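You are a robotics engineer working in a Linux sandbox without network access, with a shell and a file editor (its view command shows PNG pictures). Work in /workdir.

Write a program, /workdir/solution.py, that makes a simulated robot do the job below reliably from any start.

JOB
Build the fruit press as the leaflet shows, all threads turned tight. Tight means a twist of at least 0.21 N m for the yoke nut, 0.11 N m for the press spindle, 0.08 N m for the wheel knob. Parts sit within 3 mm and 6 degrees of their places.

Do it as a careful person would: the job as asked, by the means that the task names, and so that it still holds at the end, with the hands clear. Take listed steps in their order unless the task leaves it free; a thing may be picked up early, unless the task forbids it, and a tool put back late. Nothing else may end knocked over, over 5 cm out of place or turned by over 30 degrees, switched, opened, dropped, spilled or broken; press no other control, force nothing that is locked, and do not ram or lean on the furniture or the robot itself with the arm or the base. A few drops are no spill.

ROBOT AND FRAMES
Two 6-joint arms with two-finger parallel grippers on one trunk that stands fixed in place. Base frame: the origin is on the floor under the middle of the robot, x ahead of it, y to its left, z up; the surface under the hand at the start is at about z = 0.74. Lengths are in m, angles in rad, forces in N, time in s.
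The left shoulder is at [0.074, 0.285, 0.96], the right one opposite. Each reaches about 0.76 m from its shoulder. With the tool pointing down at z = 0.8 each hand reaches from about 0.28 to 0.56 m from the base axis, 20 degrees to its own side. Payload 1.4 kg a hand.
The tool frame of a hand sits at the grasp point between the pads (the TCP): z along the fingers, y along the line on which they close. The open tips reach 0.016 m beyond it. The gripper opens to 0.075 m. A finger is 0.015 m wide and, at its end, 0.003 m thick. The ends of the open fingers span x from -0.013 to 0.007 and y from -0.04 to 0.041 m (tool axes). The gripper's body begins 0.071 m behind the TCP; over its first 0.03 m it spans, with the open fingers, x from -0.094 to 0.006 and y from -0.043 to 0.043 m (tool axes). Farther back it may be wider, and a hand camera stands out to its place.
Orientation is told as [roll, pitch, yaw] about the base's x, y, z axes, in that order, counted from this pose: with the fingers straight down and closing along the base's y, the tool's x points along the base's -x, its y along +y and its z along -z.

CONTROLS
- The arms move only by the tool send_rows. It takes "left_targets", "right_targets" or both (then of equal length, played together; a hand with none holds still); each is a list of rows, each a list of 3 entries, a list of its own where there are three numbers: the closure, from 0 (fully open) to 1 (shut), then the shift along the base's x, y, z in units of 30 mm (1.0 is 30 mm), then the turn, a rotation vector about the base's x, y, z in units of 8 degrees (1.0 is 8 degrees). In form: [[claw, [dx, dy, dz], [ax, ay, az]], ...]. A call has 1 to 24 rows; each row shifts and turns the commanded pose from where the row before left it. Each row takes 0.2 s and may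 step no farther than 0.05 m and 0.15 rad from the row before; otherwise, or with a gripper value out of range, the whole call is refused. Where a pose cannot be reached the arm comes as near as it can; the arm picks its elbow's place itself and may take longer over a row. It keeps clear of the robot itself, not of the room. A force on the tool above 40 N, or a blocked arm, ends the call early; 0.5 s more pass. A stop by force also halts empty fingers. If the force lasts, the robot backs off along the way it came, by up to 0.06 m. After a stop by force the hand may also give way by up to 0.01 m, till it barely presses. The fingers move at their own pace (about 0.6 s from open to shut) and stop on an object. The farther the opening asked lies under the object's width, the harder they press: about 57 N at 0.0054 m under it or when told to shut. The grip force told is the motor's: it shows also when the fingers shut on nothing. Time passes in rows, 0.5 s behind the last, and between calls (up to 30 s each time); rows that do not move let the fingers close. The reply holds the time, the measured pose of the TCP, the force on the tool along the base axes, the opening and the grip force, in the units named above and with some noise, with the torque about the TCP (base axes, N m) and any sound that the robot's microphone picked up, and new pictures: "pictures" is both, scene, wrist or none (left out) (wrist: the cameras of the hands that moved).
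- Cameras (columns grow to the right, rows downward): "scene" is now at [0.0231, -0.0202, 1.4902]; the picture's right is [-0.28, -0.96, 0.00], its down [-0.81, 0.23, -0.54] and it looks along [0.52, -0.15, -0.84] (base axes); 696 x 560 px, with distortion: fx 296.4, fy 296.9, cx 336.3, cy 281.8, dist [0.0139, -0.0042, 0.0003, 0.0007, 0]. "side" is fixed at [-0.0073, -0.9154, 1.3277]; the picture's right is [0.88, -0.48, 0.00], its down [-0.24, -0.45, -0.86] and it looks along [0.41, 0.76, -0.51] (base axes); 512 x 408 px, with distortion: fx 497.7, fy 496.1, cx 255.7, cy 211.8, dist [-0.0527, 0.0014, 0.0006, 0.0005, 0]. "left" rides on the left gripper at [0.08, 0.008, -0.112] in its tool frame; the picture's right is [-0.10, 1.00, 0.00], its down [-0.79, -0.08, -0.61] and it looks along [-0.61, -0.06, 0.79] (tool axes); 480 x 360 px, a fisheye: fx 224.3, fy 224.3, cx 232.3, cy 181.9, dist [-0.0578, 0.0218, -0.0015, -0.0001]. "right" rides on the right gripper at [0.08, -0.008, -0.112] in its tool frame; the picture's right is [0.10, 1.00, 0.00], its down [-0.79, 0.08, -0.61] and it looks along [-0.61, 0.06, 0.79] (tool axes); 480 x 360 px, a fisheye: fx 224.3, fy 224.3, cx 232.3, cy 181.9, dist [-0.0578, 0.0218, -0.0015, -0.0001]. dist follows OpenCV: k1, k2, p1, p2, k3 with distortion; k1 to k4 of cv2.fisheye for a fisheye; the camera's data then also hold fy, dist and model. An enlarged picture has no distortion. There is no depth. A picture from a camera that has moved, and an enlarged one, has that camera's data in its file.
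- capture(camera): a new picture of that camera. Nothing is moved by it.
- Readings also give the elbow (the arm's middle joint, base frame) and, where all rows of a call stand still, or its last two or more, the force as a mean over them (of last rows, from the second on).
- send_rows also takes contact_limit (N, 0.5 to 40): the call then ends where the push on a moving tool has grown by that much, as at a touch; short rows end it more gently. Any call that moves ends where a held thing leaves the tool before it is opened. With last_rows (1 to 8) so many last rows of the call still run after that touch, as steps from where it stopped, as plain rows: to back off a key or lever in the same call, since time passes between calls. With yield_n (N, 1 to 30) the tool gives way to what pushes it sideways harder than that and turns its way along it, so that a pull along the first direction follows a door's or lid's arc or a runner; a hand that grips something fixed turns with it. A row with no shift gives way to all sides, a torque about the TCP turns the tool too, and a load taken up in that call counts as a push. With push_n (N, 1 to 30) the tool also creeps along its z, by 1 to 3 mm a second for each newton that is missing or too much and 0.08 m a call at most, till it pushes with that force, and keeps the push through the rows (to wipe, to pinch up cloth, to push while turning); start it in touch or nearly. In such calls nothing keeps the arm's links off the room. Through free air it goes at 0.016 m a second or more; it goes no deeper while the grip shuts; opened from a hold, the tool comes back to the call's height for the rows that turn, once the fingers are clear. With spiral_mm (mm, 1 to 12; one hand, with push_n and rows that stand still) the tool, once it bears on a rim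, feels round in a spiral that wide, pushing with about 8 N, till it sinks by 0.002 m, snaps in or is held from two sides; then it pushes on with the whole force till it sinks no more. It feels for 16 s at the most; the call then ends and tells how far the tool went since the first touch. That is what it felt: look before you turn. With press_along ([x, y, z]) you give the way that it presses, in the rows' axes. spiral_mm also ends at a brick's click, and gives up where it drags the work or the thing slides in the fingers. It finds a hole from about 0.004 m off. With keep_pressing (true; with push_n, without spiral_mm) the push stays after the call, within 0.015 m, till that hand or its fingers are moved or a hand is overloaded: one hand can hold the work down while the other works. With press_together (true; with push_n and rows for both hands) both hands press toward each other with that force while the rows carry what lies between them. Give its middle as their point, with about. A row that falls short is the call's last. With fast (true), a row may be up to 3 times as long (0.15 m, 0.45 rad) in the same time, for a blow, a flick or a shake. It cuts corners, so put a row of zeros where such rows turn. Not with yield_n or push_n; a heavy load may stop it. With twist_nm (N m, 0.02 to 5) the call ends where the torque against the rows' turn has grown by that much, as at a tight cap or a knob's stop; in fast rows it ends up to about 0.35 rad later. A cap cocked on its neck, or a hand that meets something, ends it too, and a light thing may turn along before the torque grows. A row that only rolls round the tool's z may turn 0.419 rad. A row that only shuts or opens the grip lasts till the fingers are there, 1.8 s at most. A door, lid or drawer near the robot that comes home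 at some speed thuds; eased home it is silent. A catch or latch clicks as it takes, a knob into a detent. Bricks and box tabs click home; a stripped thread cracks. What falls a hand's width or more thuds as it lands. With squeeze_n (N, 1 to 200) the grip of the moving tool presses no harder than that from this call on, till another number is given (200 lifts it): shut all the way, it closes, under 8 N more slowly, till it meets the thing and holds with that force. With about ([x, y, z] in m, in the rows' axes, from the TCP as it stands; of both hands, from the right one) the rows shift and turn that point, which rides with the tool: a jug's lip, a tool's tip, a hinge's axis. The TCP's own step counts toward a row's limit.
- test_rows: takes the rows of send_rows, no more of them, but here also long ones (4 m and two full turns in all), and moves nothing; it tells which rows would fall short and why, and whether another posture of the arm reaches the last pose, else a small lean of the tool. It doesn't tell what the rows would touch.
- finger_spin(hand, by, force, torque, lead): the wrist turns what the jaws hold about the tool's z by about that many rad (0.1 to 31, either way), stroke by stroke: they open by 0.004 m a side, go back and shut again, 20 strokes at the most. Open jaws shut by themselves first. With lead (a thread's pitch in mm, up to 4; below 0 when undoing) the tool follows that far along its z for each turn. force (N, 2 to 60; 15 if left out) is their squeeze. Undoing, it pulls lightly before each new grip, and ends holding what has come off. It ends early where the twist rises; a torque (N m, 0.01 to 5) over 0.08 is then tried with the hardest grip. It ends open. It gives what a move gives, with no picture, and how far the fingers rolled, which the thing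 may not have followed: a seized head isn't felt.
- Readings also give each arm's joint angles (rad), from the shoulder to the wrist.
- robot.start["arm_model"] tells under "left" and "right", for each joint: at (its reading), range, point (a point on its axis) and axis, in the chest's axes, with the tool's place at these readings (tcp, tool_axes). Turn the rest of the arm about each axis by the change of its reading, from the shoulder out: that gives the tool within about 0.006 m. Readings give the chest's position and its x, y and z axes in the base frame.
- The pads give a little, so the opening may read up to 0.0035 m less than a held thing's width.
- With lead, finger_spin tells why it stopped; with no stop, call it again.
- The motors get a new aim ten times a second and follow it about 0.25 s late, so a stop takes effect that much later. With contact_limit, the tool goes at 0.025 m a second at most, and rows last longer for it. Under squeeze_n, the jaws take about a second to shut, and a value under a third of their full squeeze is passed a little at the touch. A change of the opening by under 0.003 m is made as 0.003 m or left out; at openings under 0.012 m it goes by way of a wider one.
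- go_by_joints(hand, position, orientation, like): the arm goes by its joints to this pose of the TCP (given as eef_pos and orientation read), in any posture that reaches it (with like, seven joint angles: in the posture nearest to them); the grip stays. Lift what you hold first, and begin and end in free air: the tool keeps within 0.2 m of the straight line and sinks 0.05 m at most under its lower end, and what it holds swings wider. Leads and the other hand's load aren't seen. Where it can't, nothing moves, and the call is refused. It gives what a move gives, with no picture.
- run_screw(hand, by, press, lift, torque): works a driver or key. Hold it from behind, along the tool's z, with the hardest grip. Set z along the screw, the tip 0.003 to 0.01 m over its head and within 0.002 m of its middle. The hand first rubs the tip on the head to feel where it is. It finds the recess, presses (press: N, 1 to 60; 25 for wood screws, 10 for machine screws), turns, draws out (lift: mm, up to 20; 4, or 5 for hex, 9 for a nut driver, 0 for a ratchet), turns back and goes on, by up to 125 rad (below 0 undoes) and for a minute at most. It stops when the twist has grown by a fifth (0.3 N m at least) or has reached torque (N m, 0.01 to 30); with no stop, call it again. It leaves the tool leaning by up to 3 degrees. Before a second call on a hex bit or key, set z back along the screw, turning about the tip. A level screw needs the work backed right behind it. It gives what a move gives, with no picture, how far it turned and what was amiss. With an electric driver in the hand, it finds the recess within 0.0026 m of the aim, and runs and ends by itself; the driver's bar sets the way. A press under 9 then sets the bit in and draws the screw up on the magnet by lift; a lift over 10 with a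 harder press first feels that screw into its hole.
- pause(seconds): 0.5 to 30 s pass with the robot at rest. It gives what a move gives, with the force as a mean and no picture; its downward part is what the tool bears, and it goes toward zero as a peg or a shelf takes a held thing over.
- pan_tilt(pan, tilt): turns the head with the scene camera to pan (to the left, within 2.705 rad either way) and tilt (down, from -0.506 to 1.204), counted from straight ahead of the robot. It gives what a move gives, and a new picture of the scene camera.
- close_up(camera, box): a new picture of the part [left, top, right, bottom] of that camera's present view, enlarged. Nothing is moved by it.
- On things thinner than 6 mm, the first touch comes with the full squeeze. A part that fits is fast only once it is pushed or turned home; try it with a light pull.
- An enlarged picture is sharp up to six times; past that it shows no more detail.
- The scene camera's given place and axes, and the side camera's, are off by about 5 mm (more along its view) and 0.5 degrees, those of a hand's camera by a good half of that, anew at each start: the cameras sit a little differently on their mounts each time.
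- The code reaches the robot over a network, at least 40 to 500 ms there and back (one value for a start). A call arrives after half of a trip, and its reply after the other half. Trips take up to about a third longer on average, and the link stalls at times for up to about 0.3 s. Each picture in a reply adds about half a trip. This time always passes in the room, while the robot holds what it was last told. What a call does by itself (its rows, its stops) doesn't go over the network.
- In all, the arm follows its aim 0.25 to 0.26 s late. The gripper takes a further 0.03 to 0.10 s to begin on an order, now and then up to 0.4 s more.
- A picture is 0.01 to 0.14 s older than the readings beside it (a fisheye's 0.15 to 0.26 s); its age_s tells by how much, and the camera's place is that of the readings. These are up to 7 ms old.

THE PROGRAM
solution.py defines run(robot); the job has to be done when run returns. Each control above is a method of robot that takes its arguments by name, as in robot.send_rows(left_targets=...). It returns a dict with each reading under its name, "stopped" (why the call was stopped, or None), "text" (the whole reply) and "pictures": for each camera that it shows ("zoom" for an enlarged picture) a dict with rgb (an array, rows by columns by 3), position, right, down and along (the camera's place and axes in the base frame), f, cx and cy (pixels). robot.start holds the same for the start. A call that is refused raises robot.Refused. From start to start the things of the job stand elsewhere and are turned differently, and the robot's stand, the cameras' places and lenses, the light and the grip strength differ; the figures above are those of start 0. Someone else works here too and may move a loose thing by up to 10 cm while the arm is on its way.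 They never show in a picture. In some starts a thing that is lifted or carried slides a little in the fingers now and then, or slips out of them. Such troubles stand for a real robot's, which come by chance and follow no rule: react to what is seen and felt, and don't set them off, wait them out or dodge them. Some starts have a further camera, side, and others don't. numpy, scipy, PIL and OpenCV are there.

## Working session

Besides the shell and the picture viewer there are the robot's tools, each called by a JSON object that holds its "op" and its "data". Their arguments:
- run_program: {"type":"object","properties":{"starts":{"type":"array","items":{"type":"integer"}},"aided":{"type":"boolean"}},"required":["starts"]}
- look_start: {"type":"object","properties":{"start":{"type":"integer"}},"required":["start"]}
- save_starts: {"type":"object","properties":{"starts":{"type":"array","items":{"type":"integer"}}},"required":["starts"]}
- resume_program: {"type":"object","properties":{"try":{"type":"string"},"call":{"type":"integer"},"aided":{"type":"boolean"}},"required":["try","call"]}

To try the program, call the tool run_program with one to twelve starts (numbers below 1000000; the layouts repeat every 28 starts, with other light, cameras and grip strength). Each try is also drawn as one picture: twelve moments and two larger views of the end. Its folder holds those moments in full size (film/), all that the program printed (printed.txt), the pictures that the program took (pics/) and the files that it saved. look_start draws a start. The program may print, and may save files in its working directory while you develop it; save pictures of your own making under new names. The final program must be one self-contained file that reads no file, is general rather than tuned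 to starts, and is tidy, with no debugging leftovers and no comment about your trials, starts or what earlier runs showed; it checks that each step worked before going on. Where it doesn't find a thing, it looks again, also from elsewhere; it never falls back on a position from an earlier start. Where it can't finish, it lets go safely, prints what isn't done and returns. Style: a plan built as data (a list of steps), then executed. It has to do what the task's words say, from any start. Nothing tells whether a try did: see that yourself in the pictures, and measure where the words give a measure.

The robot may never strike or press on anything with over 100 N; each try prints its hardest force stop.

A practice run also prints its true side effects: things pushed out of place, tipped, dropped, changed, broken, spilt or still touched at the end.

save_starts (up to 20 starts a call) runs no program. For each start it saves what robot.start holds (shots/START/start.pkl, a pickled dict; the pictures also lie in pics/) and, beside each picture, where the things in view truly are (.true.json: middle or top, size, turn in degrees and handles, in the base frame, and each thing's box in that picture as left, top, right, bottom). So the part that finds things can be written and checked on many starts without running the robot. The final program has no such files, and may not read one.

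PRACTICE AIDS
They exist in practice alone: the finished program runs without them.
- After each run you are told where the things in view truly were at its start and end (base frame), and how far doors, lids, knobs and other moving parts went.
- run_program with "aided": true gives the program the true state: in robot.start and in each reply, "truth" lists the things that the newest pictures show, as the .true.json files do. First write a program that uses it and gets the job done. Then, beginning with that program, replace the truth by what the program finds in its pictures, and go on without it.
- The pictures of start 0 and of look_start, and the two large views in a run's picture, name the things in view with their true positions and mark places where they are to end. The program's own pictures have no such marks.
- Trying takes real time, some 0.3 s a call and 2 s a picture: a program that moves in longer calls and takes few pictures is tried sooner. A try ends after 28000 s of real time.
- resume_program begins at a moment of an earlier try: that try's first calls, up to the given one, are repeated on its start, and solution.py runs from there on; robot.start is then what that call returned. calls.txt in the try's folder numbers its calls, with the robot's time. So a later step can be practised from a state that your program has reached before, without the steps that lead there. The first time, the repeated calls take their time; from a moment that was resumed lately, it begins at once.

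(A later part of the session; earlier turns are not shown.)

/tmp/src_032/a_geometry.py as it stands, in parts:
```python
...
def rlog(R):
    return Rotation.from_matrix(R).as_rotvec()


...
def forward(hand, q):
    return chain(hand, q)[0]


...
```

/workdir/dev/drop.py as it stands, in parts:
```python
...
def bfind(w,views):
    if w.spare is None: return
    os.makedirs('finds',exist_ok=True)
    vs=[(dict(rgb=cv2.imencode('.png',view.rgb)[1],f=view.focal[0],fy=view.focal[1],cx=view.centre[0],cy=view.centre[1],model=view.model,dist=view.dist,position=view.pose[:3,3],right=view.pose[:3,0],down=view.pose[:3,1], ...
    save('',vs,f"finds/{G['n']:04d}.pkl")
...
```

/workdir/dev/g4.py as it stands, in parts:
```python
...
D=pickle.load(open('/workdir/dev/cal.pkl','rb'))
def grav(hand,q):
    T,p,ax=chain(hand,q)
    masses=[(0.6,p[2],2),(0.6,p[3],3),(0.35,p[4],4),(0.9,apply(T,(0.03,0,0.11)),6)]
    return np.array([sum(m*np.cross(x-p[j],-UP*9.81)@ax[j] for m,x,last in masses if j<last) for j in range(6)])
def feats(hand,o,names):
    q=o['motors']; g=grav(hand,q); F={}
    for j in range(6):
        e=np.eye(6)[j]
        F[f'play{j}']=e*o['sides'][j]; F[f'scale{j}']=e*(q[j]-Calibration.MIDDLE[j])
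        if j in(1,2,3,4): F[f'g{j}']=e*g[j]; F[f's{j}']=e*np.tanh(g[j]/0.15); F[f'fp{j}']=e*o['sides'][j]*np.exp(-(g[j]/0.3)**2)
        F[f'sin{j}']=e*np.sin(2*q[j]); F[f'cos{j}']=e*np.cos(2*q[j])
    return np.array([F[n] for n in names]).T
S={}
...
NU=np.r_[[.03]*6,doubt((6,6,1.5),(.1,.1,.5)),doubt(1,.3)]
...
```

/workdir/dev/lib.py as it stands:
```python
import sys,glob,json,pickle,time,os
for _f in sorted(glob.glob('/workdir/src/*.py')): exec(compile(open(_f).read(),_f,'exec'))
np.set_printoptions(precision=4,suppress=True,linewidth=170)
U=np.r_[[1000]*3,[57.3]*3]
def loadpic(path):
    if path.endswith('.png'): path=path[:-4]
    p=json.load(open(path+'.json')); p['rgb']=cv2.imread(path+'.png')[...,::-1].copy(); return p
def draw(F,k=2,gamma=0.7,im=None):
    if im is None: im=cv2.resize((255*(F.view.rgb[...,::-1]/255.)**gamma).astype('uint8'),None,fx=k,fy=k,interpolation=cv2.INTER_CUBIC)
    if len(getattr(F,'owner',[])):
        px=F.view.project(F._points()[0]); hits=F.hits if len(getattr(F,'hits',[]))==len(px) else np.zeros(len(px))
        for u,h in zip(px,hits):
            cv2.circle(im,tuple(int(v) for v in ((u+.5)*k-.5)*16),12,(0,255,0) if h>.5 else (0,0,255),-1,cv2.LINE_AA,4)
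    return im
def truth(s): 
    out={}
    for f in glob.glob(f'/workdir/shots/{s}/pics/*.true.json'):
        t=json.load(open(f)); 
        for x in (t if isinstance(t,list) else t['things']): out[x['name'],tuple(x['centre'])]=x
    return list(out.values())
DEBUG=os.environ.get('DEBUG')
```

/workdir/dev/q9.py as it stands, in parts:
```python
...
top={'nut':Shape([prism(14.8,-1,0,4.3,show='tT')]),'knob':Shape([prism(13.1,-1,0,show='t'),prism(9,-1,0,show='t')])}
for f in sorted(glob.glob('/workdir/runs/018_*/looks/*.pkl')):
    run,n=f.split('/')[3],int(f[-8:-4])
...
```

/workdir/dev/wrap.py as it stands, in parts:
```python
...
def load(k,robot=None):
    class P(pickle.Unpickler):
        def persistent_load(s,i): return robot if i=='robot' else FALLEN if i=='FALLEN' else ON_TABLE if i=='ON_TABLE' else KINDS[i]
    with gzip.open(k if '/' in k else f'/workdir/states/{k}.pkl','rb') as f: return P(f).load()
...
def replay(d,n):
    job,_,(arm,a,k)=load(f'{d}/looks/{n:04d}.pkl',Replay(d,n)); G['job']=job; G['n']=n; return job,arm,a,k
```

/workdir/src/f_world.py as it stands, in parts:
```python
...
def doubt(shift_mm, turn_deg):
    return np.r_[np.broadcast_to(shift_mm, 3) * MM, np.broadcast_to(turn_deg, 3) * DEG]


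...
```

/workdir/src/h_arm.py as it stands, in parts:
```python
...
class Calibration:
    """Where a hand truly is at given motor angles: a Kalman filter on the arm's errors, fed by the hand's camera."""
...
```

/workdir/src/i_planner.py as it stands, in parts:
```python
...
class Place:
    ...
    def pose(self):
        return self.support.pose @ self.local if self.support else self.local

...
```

```bash
cd /workdir; export OMP_NUM_THREADS=1 OPENBLAS_NUM_THREADS=1; cat > dev/g5.py <<'E'
from g4 import *
names=P+SC; sds=np.r_[[.002]*6,[.004]*6]; w=Calibration.WANDER
rows=[]
for (run,hand),obs in S.items():
    X=np.vstack([J@feats(hand,o,names) for o,r,J,N in obs]); N=np.vstack([x[3] for x in obs]); y=np.concatenate([x[1] for x in obs])
    C=(X*sds**2)@X.T+(N*NU**2)@N.T
    for k,(o,r,J,_) in enumerate(obs): C[6*k:6*k+6,6*k:6*k+6]+=(J*w**2)@J.T+np.diag(doubt(.4,.08)**2)
    Ci=inv(C); a=Ci@y
    for k,(o,r,J,_) in enumerate(obs):
        s=slice(6*k,6*k+6); res=np.linalg.solve(Ci[s,s],a[s]); R=o['T'][:3,:3]; az=rz(o['motors'][0])
        rows.append((run,hand,o,az.T@R@res[:3]*1e3,np.degrees(az.T@R@res[3:]),grav(hand,o['motors'])))
print('rms',np.sqrt(np.mean([np.r_[r[3],r[4]]**2 for r in rows],0)))
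for r in sorted(rows,key=lambda r:-norm(r[3]))[:22]: print(r[0],r[1][0],r[2]['n'],r[2]['held'],r[2]['motors'].round(2),'d',r[3].round(1),r[4].round(1),'g',r[5][1:5].round(2))
print()
for r in sorted(rows,key=lambda r:r[2]['motors'][2])[:14]: print(r[0],r[1][0],r[2]['n'],r[2]['held'],r[2]['motors'].round(2),'d',r[3].round(1),r[4].round(1),'g',r[5][1:5].round(2))
for o in D['033_start2','right'][-4:]: print(o['n'],o['good'],o['motors'],grav('right',o['motors']))
E
cd dev; time python3 g5.py
```

```text
28 807
rms [0.8545 0.6456 0.9993 0.1848 0.2125 0.1409]
033_start2 r 283 None [ 0.7   1.37  0.45  1.11 -0.33  1.99] d [ -9.6  -0.5 -12.3] [-0.4  2.4 -0.2] g [11.13  4.91  0.33  0.26]
032_start0 r 500 None [ 0.53  0.28  2.33  0.46 -0.15  1.57] d [6.2 1.7 4.6] [-0.2 -1.2  0.2] g [5.03 3.27 0.09 0.2 ]
032_start2 r 39 None [ 0.5   0.38  2.08  0.61 -0.03  1.02] d [-6.1  0.6 -0. ] [0.7 1.4 0.8] g [6.05 3.71 0.05 0.12]
033_start2 l 120 None [-0.26  0.32  1.56  1.12 -0.35 -1.21] d [ 0.1 -2.8  4.3] [-0.6 -1.2  0.6] g [6.71 4.72 0.15 0.06]
030_start13 l 41 None [-0.15  0.53  1.19  1.27 -0.31 -1.16] d [ 0.3 -2.4  4. ] [-0.2 -0.1  0.3] g [7.94 4.72 0.16 0.04]
032_start0 r 108 None [0.54 0.46 2.   0.67 0.03 1.28] d [-2.3 -2.8  2.8] [-0.4  0.2  0.1] g [ 6.42  3.62 -0.03  0.11]
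033_start12 l 154 None [-0.88  0.74  1.49  0.94 -0.01  0.11] d [ 3.1  1.  -3. ] [-0.5 -1.   0.2] g [ 8.3   4.02 -0.17  0.02]
032_start3 r 40 None [ 0.41  0.1   1.75  1.34 -0.02 -1.23] d [ 1.3 -0.4  4.1] [ 0.3 -0.  -0.1] g [ 5.09  4.47 -0.11 -0.11]
032_start13 l 42 None [-0.14  0.54  1.19  1.28 -0.32 -1.17] d [ 0.1 -2.3  3.5] [-0.2 -0.2  0.4] g [7.96 4.71 0.15 0.05]
031_start7 l 128 None [-0.17  0.22  1.61  1.24 -0.33 -1.23] d [ 0.  -1.3  3.9] [-0.2 -0.4  0.1] g [6.   4.64 0.07 0.05]
032_start0 r 525 None [0.41 0.25 2.32 0.53 0.02 1.68] d [3.5 0.4 2.3] [-0.2 -0.8 -0.1] g [4.97 3.39 0.07 0.11]
032_start13 r 19 None [ 0.31  0.25  1.58  1.37 -0.01 -1.26] d [ 3.  -0.1  2.5] [-0.1  0.1 -0.1] g [ 6.03  4.45 -0.12 -0.11]
031_start13 l 158 None [-0.9   0.91  1.13  0.81 -0.22 -0.69] d [-0.9  1.8 -3.2] [ 0.4  0.1 -0.2] g [9.77 4.76 0.31 0.03]
028_start3 l 540 wheel [-0.92  0.9   0.48  1.5  -0.05 -0.1 ] d [1.4 1.  3.2] [ 0.3 -0.7  0. ] g [9.39 4.41 0.24 0.01]
031_start13 l 42 None [-0.15  0.54  1.18  1.28 -0.31 -1.16] d [-0.5 -1.6  3.2] [-0.1 -0.1  0.2] g [7.98 4.71 0.15 0.04]
031_start0 r 70 None [0.5  0.6  1.77 0.77 0.04 1.34] d [-0.  -2.2  2.8] [-0.6 -0.3  0.3] g [ 7.45  3.85 -0.03  0.1 ]
033_start12 l 692 None [ 0.91  0.05  1.61  1.51  0.01 -1.19] d [-1.6  0.9  2.9] [0.2 0.1 0.2] g [ 4.77  4.44 -0.08 -0.12]
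030_start13 r 19 None [ 0.3   0.25  1.58  1.37 -0.01 -1.26] d [2.6 0.7 2.2] [-0.1  0.2 -0.1] g [ 6.02  4.46 -0.12 -0.11]
031_start7 l 131 None [-0.36  0.84  1.39  0.92  0.01 -0.8 ] d [ 1.5 -0.9  2.8] [-0.2 -0.3  0.2] g [ 8.8   4.06 -0.1  -0.09]
032_start0 r 487 None [ 0.37  0.05  2.6   0.01 -0.32 -0.57] d [ 1.  -0.3  3.1] [-0.4 -0.4  0.3] g [3.92 3.58 0.55 0.08]
031_start0 l 251 None [-0.26  0.31  1.42  1.24 -0.28 -1.21] d [-1.2 -2.1  2.1] [-0.2  0.   0.3] g [6.68 4.76 0.2  0.03]
032_start0 r 71 None [0.5  0.61 1.76 0.78 0.03 1.35] d [-0.  -1.7  2.6] [-0.5  0.   0.3] g [ 7.5   3.84 -0.04  0.1 ]

030_start13 r 415 None [ 0.74  1.05  0.33  1.53 -0.27 -1.01] d [-1.4  0.8  0.5] [0.1 0.3 0.2] g [9.94 4.43 0.26 0.03]
028_start3 l 505 wheel [-0.93  0.94  0.38  1.55 -0.04 -0.09] d [-0.2  0.7 -1.2] [0.2 0.3 0.1] g [9.4  4.29 0.26 0.01]
028_start3 l 471 wheel [-0.92  0.94  0.38  1.55 -0.04 -0.12] d [0.7 0.6 0.6] [ 0.2 -0.3 -0. ] g [9.42 4.3  0.26 0.01]
028_start3 l 455 wheel [-0.93  0.92  0.42  1.53 -0.04 -0.11] d [-0.4  0.7 -1.4] [ 0.2  0.1 -0. ] g [9.38 4.33 0.25 0.01]
033_start12 r 630 None [0.28 1.25 0.44 0.58 0.26 0.21] d [-0.8  0.1 -1.9] [ 0.1  0.3 -0. ] g [11.55  5.54  0.99 -0.07]
033_start2 r 283 None [ 0.7   1.37  0.45  1.11 -0.33  1.99] d [ -9.6  -0.5 -12.3] [-0.4  2.4 -0.2] g [11.13  4.91  0.33  0.26]
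031_start12 r 503 None [ 0.39  1.28  0.45  1.12  0.01 -0.08] d [-0.   0.2  1.9] [ 0.  -0.1  0.2] g [10.93  4.86  0.29 -0.02]
028_start3 l 488 wheel [-0.93  0.91  0.45  1.52 -0.03 -0.09] d [-0.2  0.7 -1.2] [ 0.2  0.2 -0. ] g [9.36 4.37 0.25 0.01]
028_start3 l 521 wheel [-0.92  0.91  0.46  1.5  -0.04 -0.09] d [-0.3  0.5 -1.5] [0.3 0.2 0.1] g [9.41 4.4  0.25 0.01]
028_start3 l 540 wheel [-0.92  0.9   0.48  1.5  -0.05 -0.1 ] d [1.4 1.  3.2] [ 0.3 -0.7  0. ] g [9.39 4.41 0.24 0.01]
031_start12 r 385 None [ 0.39  1.28  0.48  1.12  0.02 -0.08] d [-1.5  0.9 -1.7] [-0.   0.3 -0.1] g [10.89  4.82  0.25 -0.02]
033_start12 r 367 stave [ 1.06  1.09  0.51  1.5  -0.68 -1.54] d [-0.  -0.   0.2] [-0.1 -0.2  0. ] g [10.15  4.53  0.06  0.22]
031_start13 r 251 None [0.78 1.26 0.51 1.41 0.   1.81] d [-0.7 -0.7 -0.9] [-0.1  0.2 -0.1] g [10.59  4.54 -0.03  0.12]
032_start13 r 225 None [0.78 1.24 0.53 1.4  0.   1.8 ] d [-1.  -0.2 -1.2] [-0.1  0.1 -0.1] g [10.57  4.56 -0.01  0.12]
278 2159 [ 0.2792  0.172   2.0557  0.5537 -0.3933 -0.8941] [0.     5.6944 4.6083 0.4222 0.095  0.0062]
281 0 [ 0.7004  1.3719  0.4466  1.1114 -0.3277  1.9873] [ 0.     11.1285  4.9085  0.3309  0.261  -0.008 ]
282 0 [ 0.7004  1.3719  0.4466  1.1114 -0.3277  1.9873] [ 0.     11.1285  4.9085  0.3309  0.261  -0.008 ]
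283 659 [ 0.7004  1.3719  0.4466  1.1114 -0.3277  1.9873] [ 0.     11.1285  4.9085  0.3309  0.261  -0.008 ]
real	0m1.270s
user	0m1.217s
sys	0m0.048s
```

```bash
cd /workdir; export OMP_NUM_THREADS=1 OPENBLAS_NUM_THREADS=1; cat > dev/tmpq.py <<'E'
from wrap import *
import re
rows=[]
for run in sorted(glob.glob('/workdir/runs/033_start*')):
    m0={}
    for f in sorted(glob.glob(run+'/looks/*.pkl')):
        n=int(f[-8:-4])
        try: job,arm,a,k=replay(run,n); p=pickle.load(open(f[:-3]+'pic','rb'))
        except Exception as e: continue
        C=pose(p['position'],np.array([p['right'],p['down'],p['along']]).T)
        M=inv(forward(arm.hand,arm.motors))@C
        m0.setdefault(arm.hand,[]).append((n,M,arm.motors))
    for h,v in m0.items():
        mid=np.median([M[:3,3] for n,M,q in v],0); R0=v[0][1]
        for n,M,q in v: rows.append((norm(M[:3,3]-mid)*1e3,run[-8:],h,n,((M[:3,3]-mid)*1e3).round(1),np.degrees(rlog(R0[:3,:3].T@M[:3,:3])).round(2),q.round(2)))
print(np.percentile([r[0] for r in rows],[50,90,99]))
for r in sorted(rows,key=lambda r:-r[0])[:14]: print(*r[1:])
E
cd dev; python3 tmpq.py
```

```text
[0.464  0.7736 1.2483]
3_start2 right 283 [ 4.   2.5 -8.8] [-0.83  1.54  0.42] [ 0.7   1.37  0.45  1.11 -0.33  1.99]
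3_start2 right 282 [ 2.2  2.  -6.6] [-0.6   1.07  0.34] [ 0.7   1.37  0.45  1.11 -0.33  1.99]
3_start2 right 281 [ 1.  1. -2.] [-0.23  0.41  0.11] [ 0.7   1.37  0.45  1.11 -0.33  1.99]
_start12 right 222 [ 1.2 -0.6 -0. ] [-0.05  0.02  0.05] [ 1.03  0.51  1.41  1.2  -0.15  1.63]
_start12 left 411 [-0.3 -1.2 -0. ] [-0.12  0.09 -0.06] [-0.82  0.45  1.72  1.02 -0.04 -0.86]
_start12 right 253 [-0.9 -0.8 -0.1] [-0.07  0.03 -0.08] [ 0.24  0.97  0.88  1.15 -0.3  -1.19]
_start12 right 216 [ 1.1 -0.3  0.3] [0.04 0.02 0.06] [ 0.47  0.88  1.09  1.14 -0.16  1.72]
_start12 right 215 [ 1.  -0.2  0.3] [0.04 0.01 0.06] [ 0.47  0.88  1.09  1.14 -0.16  1.72]
_start12 right 252 [-0.8 -0.7 -0.1] [-0.08  0.03 -0.07] [ 0.24  0.97  0.88  1.15 -0.3  -1.19]
_start12 right 231 [ 0.9 -0.5 -0.1] [-0.11 -0.01 -0.01] [ 1.03  0.57  1.55  1.   -0.16  1.64]
_start12 right 225 [ 1.  -0.4  0.1] [-0.    0.07  0.02] [ 1.03  0.55  1.63  0.9  -0.16  1.64]
_start12 right 316 [ 0.6 -0.5 -0.6] [-0.05  0.04  0.08] [0.74 0.91 0.97 1.09 0.53 1.26]
_start12 left 712 [ 0.9  0.2 -0.1] [ 0.02  0.02 -0.01] [0.59 0.33 2.31 0.39 0.05 0.24]
_start12 left 40 [-0.1 -0.9  0.1] [-0.15  0.05 -0.06] [-0.82  1.02  1.08  1.1  -0.01 -1.23]
```

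```bash
cd /workdir; python3 dev/sm.py runs/033_start0 | cut -c1-150 | sed -n '14,70p'; grep -E '^\[(49[0-9]|50[0-9]|51[0-9]|52[0-4])\]' runs/033_start0/log.txt | cut -c1-220 | head -50
```

```text
227 stave 7 right 10/10 10/10 1.9 @226 put@234 calls 7+12 looks 5 (0.3 -0.2 0.1 -0.6 -0.1 -0.6)
246 stave 2 right 10/10 10/10 1.6 @245 put@253 calls 7+12 looks 5 (-0.0 0.0 0.2 -0.5 -0.3 1.2)
265 stave 6 right 10/10 10/10 2.1 @264 put@271 calls 6+13 looks 5 (0.3 0.1 -0.2 -0.0 -0.0 0.8)
284 stave 1 right 20/20 10/10 2.5 @283 put@289 calls 5+12 looks 5 (-0.1 0.0 0.1 -0.6 -0.1 -0.0)
301 hoop left 50/50 10/10 9.3 @300 put@316 calls 15+12 looks 8 (1.1 -0.2 -0.1 -0.9 -1.3 0.1)
328 press block right 10/9 10/10 1.9 @327 put@336 calls 8+12 looks 5 (-0.4 0.1 -0.4 -0.4 -0.7 0.0)
348 thrust cap right 0/0 10/10 1.2 @347 put@354 calls 6+11 looks 5 (-0.2 -0.1 0.3 0.2 1.0 -0.0)
365 yoke right 0/0 10/10 1.7 @364 put@372 calls 7+15 looks 5 (-0.3 0.3 -1.1 0.2 0.3 0.3)
387 first nut right 0/0 10/10 1.5 @386 put@393
  403 NOTE caught True screw@403
  429 TEXT stopped in row 5 (right hand): the torque grew by the amount asked; the commanded pose is now the measured one stopped in row
  431 TEXT stopped in row 5 (right hand): the torque grew by the amount asked; the commanded pose is now the measured one stopped in row
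  432 SCREWED first nut True calls 6+43 looks 5 (-0.1 -0.5 -0.1 -0.7 -0.3 -17.4)
436 second nut left 0/0 10/10 8.1 >table @435 put@443 calls 7+9 looks 4 (1.3 1.6 0.0 0.0 0.0 0.0)
452 second nut right 10/10 10/10 4.0 @451 put@460
  461 TEXT stopped in row 4 (right hand): the held thing left the tool; the commanded pose is now the measured one stopped in row 4 (rig
  462 NOTE mishap the right arm stopped in row 4 (right hand): the held thing left the tool; the commanded pose is now the measured one
  465 MISSING None ['second nut']
  473 FOUND second nut (398 79 748) tilt 0 None
  473 NOTE still missing []
473 second nut right 10/10 10/10 3.8 @466
  476 NOTE side second nut same ['154/11/4', '225/9/3']
  477 NOTE side second nut same ['154/17/3', '226/10/3']
  478 NOTE side second nut same ['76/18/12', '113/11/8']
  478 NOTE mishap the second nut is not where it was
  478 MISSING second nut []
  487 FOUND second nut (450 57 748) tilt 0 None
  487 NOTE still missing []
487 second nut right 10/10 10/10 4.8 @480
  490 NOTE side second nut FLIPPED ['153/60/53', '226/57/53'] calls 3+0 looks 2 (50.5 102.5 -142.6 175.0 -42.0 -0.0)
490 second nut left 50/40 10/10 29.5 >table @488
  495 NOTE side second nut same ['315/72/70', '315/72/70'] put@498
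  520 NOTE mishap the second nut does not go all the way down
  524 MISSING None ['second nut']
  536 FOUND second nut (487 236 754) tilt 90 None
  536 NOTE still missing []
536 second nut left 40/50 10/10 15.8 >table @534
  539 NOTE side second nut same ['147/47/42', '147/47/42'] put@542
  552 NOTE side second nut same ['284/74/72', '284/74/72'] calls 6+10 looks 4 (6.6 1.2 0.0 0.0 0.0 0.0)
552 second nut right 10/10 10/10 4.5 @551
  558 NOTE side second nut same ['154/67/60', '226/39/34'] put@562
  572 NOTE caught True screw@572
  612 TEXT stopped in row 16 (right hand): the torque grew by the amount asked; the commanded pose is now the measured one stopped in ro
  615 TEXT stopped in row 4 (right hand): the torque grew by the amount asked; the commanded pose is now the measured one stopped in row
  616 SCREWED second nut True calls 10+58 looks 5 (0.0 0.4 0.0 -0.4 -1.1 -14.2)
620 spindle right 10/10 10/10 4.6 @619 calls 4+0 looks 3 (-288.4 -199.1 -105.1 -0.6 -0.3 -73.3)
624 spindle right 11/10 10/10 4.5 @621 put@632 screw@641
  664 TEXT stopped in row 17 (right hand): the torque grew by the amount asked; the commanded pose is now the measured one stopped in ro
  669 TEXT stopped in row 4 (right hand): the torque grew by the amount asked; the commanded pose is now the measured one stopped in row
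  670 SCREWED spindle True calls 8+42 looks 5 (-0.4 -0.1 1.4 -0.3 -0.2 0.7)
674 hand wheel left 40/40 10/10 7.8 @673 put@681 calls 7+15 looks 6 (0.2 -0.3 0.2 0.0 0.1 -0.1)
696 knob right 10/10 10/10 3.3 @695 put@703
  713 NOTE caught True screw@713
  754 TEXT stopped in row 18 (right hand): the torque grew by the amount asked; the commanded pose is now the measured one stopped in ro
  757 TEXT stopped in row 4 (right hand): the torque grew by the amount asked; the commanded pose is now the measured one stopped in row
  758 SCREWED knob True calls 7+59 looks 5 (0.1 -0.3 1.7 0.8 0.1 -10.1)
[490]  LOOK r corr (0.2 0.0 -0.2) (0.0 -0.0 -0.0) nut:153/60/55(-0.3 -0.1 0.0) 0.1s
[490] NOTE side second nut FLIPPED ['153/60/53', '226/57/53']
[490] PLACED second nut (50.5 102.5 -142.6 175.0 -42.0 -0.0)
[490] CARRY second nut left tilt 50/40 gaps 10/10 cost 29.5 to table (485 227 754)
[490] STATE carry 92bfe1aba7b2 call 488 t 1038.2
[491]  r rows2 z66 lag (3.8 3.2 10.1) (0.6 -0.7 0.0) F (-0 0 -2) M (0.07 -0.03 -0.02) w49.0
[492]  r rows17 z562 lag (-0.1 1.9 9.6) (0.3 -1.1 -0.3) F (1 0 2) M (-0.03 -0.05 0.00) w49.0
[493]  l rows22 z44 lag (1.9 0.6 2.4) (-0.5 0.3 0.5) F (-1 -0 2) M (-0.02 -0.02 -0.03) w49.4
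[494]  LOOK l corr (1.7 -0.4 2.4) (-0.2 -0.1 0.2) base:165/62/60 yoke:104/51/35 nut:102/65/60 hoop:45/64/46 0.2s
[495]  LOOK l corr (-0.1 -1.6 -1.0) (-0.0 -0.2 -0.1) nut:204/55/46(0.5 1.5 0.0) base:315/72/70 hoop:90/77/62 sieve:78/76/51 0.3s
[495] NOTE side second nut same ['315/72/70', '315/72/70']
[496]  l rows9 z38 lag (0.1 0.7 1.2) (-0.1 0.2 0.0) F (0 -0 0) M (0.04 -0.02 -0.01) w49.4
[497]  l rows6 z18 lag (0.3 0.5 1.2) (-0.0 0.1 0.3) F (1 1 1) M (-0.03 0.02 -0.01) w49.4
[498]  l rows1 z17 lag (-0.9 -1.0 -0.3) (0.0 0.0 -0.1) F (1 1 3) M (0.01 0.10 -0.02) w26.6
[498] STATE put 28ea6918dff6 call 498 t 1061.9
[499]  l rows4 z66 lag (0.2 -0.5 -0.8) (0.1 0.2 -0.0) F (0 0 -2) M (-0.03 -0.04 -0.01) w26.6
[500]  l rows21 z37 lag (1.1 -2.9 0.1) (-0.6 -0.0 -0.4) F (-2 1 0) M (0.01 0.00 0.01) w26.6
[501]  LOOK l corr (-0.6 0.6 0.1) (0.1 0.2 -0.0)  held 154/58/56 d(0.2 0.2 -0.1 -0.4 2.8 0.5) 0.1s
[502]  l rows9 z27 lag (-0.7 2.5 7.6) (1.0 0.6 -0.2) F (-4 1 2) M (0.05 0.06 0.03) w26.6
[503]  l rows2 z27 lag (-0.6 2.5 7.6) (1.0 0.6 -0.2) F (-2 1 3) M (0.02 0.05 0.00) w26.6
[504]  l rows3 z26 lag (1.0 2.5 13.0) (1.1 0.2 -0.3) F (-3 0 5) M (0.03 0.03 0.02) w26.6
[505]  l rows6 z31 lag (-2.2 2.7 -1.5) (0.6 0.8 0.1) F (2 -2 -1) M (0.01 -0.03 -0.01) w26.6
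[506]  LOOK l corr (-0.0 0.0 0.0) (0.0 0.0 -0.0)  held 151/55/54 d(0.0 0.0 0.0 -0.1 0.2 0.2) 0.1s
[507]  l rows9 z27 lag (1.1 0.5 7.5) (0.0 0.3 -0.1) F (-4 2 3) M (-0.01 0.01 -0.02) w26.6
[508]  l rows2 z27 lag (1.1 0.6 7.5) (0.0 0.3 -0.1) F (-3 2 3) M (-0.04 0.07 0.00) w26.6
[509]  l rows3 z26 lag (2.3 0.7 12.9) (0.4 0.2 -0.2) F (-2 0 4) M (-0.01 0.05 0.01) w26.6
[510]  l rows6 z31 lag (-1.7 2.8 -1.8) (0.5 0.9 0.0) F (2 -1 -2) M (0.00 -0.02 -0.04) w26.6
[511]  LOOK l corr (-0.0 0.0 0.0) (0.0 0.0 -0.0)  held 152/54/52 d(-0.0 0.0 0.0 0.2 0.2 -0.3) 0.1s
[512]  l rows9 z27 lag (2.8 -0.3 7.6) (-0.1 -0.1 -0.1) F (-3 2 3) M (-0.01 0.03 0.02) w26.6
[513]  l rows2 z27 lag (2.8 -0.3 7.6) (-0.1 -0.1 -0.1) F (-3 3 4) M (-0.01 0.06 0.01) w26.6
[514]  l rows3 z26 lag (3.4 0.6 13.1) (0.4 -0.3 -0.1) F (-4 -0 5) M (0.02 0.03 0.03) w26.6
[515]  l rows7 z30 lag (-0.6 2.2 -1.9) (0.5 0.6 -0.1) F (3 -1 -1) M (0.02 0.00 0.03) w26.6
[516]  LOOK l corr (-0.0 0.0 0.0) (0.0 0.0 -0.0)  held 152/56/55 d(0.0 0.0 -0.0 -0.0 -0.1 0.0) 0.1s
[517]  l rows9 z27 lag (2.4 -0.2 7.5) (0.1 0.1 -0.0) F (-3 1 3) M (-0.03 0.02 0.02) w26.6
[518]  l rows2 z27 lag (2.5 -0.2 7.5) (0.1 0.1 -0.0) F (-4 0 4) M (-0.01 0.04 0.05) w26.6
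[519]  l rows3 z26 lag (3.3 0.7 13.0) (0.7 -0.0 -0.2) F (-4 1 4) M (-0.02 0.08 0.06) w26.6
[520]  l rows6 z30 lag (-2.1 3.0 -2.2) (0.8 1.1 0.1) F (0 -0 -1) M (0.01 -0.04 -0.04) w26.6
[520] NOTE mishap the second nut does not go all the way down
[520] STATE recover b95d073c7359 call 520 t 1101.0
[521]  l rows5 z25 lag (2.0 0.8 3.1) (0.4 0.1 -0.1) F (-4 2 1) M (-0.02 0.00 0.01) w26.6
[522]  l rows1 z26 lag (1.8 -0.2 0.5) (0.1 0.2 0.0) F (0 -1 0) M (0.05 0.02 -0.01) w26.6
[523]  l rows1 z26 lag (1.9 -0.1 0.5) (0.1 0.3 -0.2) F (-2 2 1) M (-0.02 -0.03 0.02) w37.6
[524]  l rows9 z67 lag (2.0 0.1 2.1) (0.1 0.3 -0.1) F (-0 -0 -1) M (-0.03 -0.01 0.00) w37.6
[524] MISSING None ['second nut']
```

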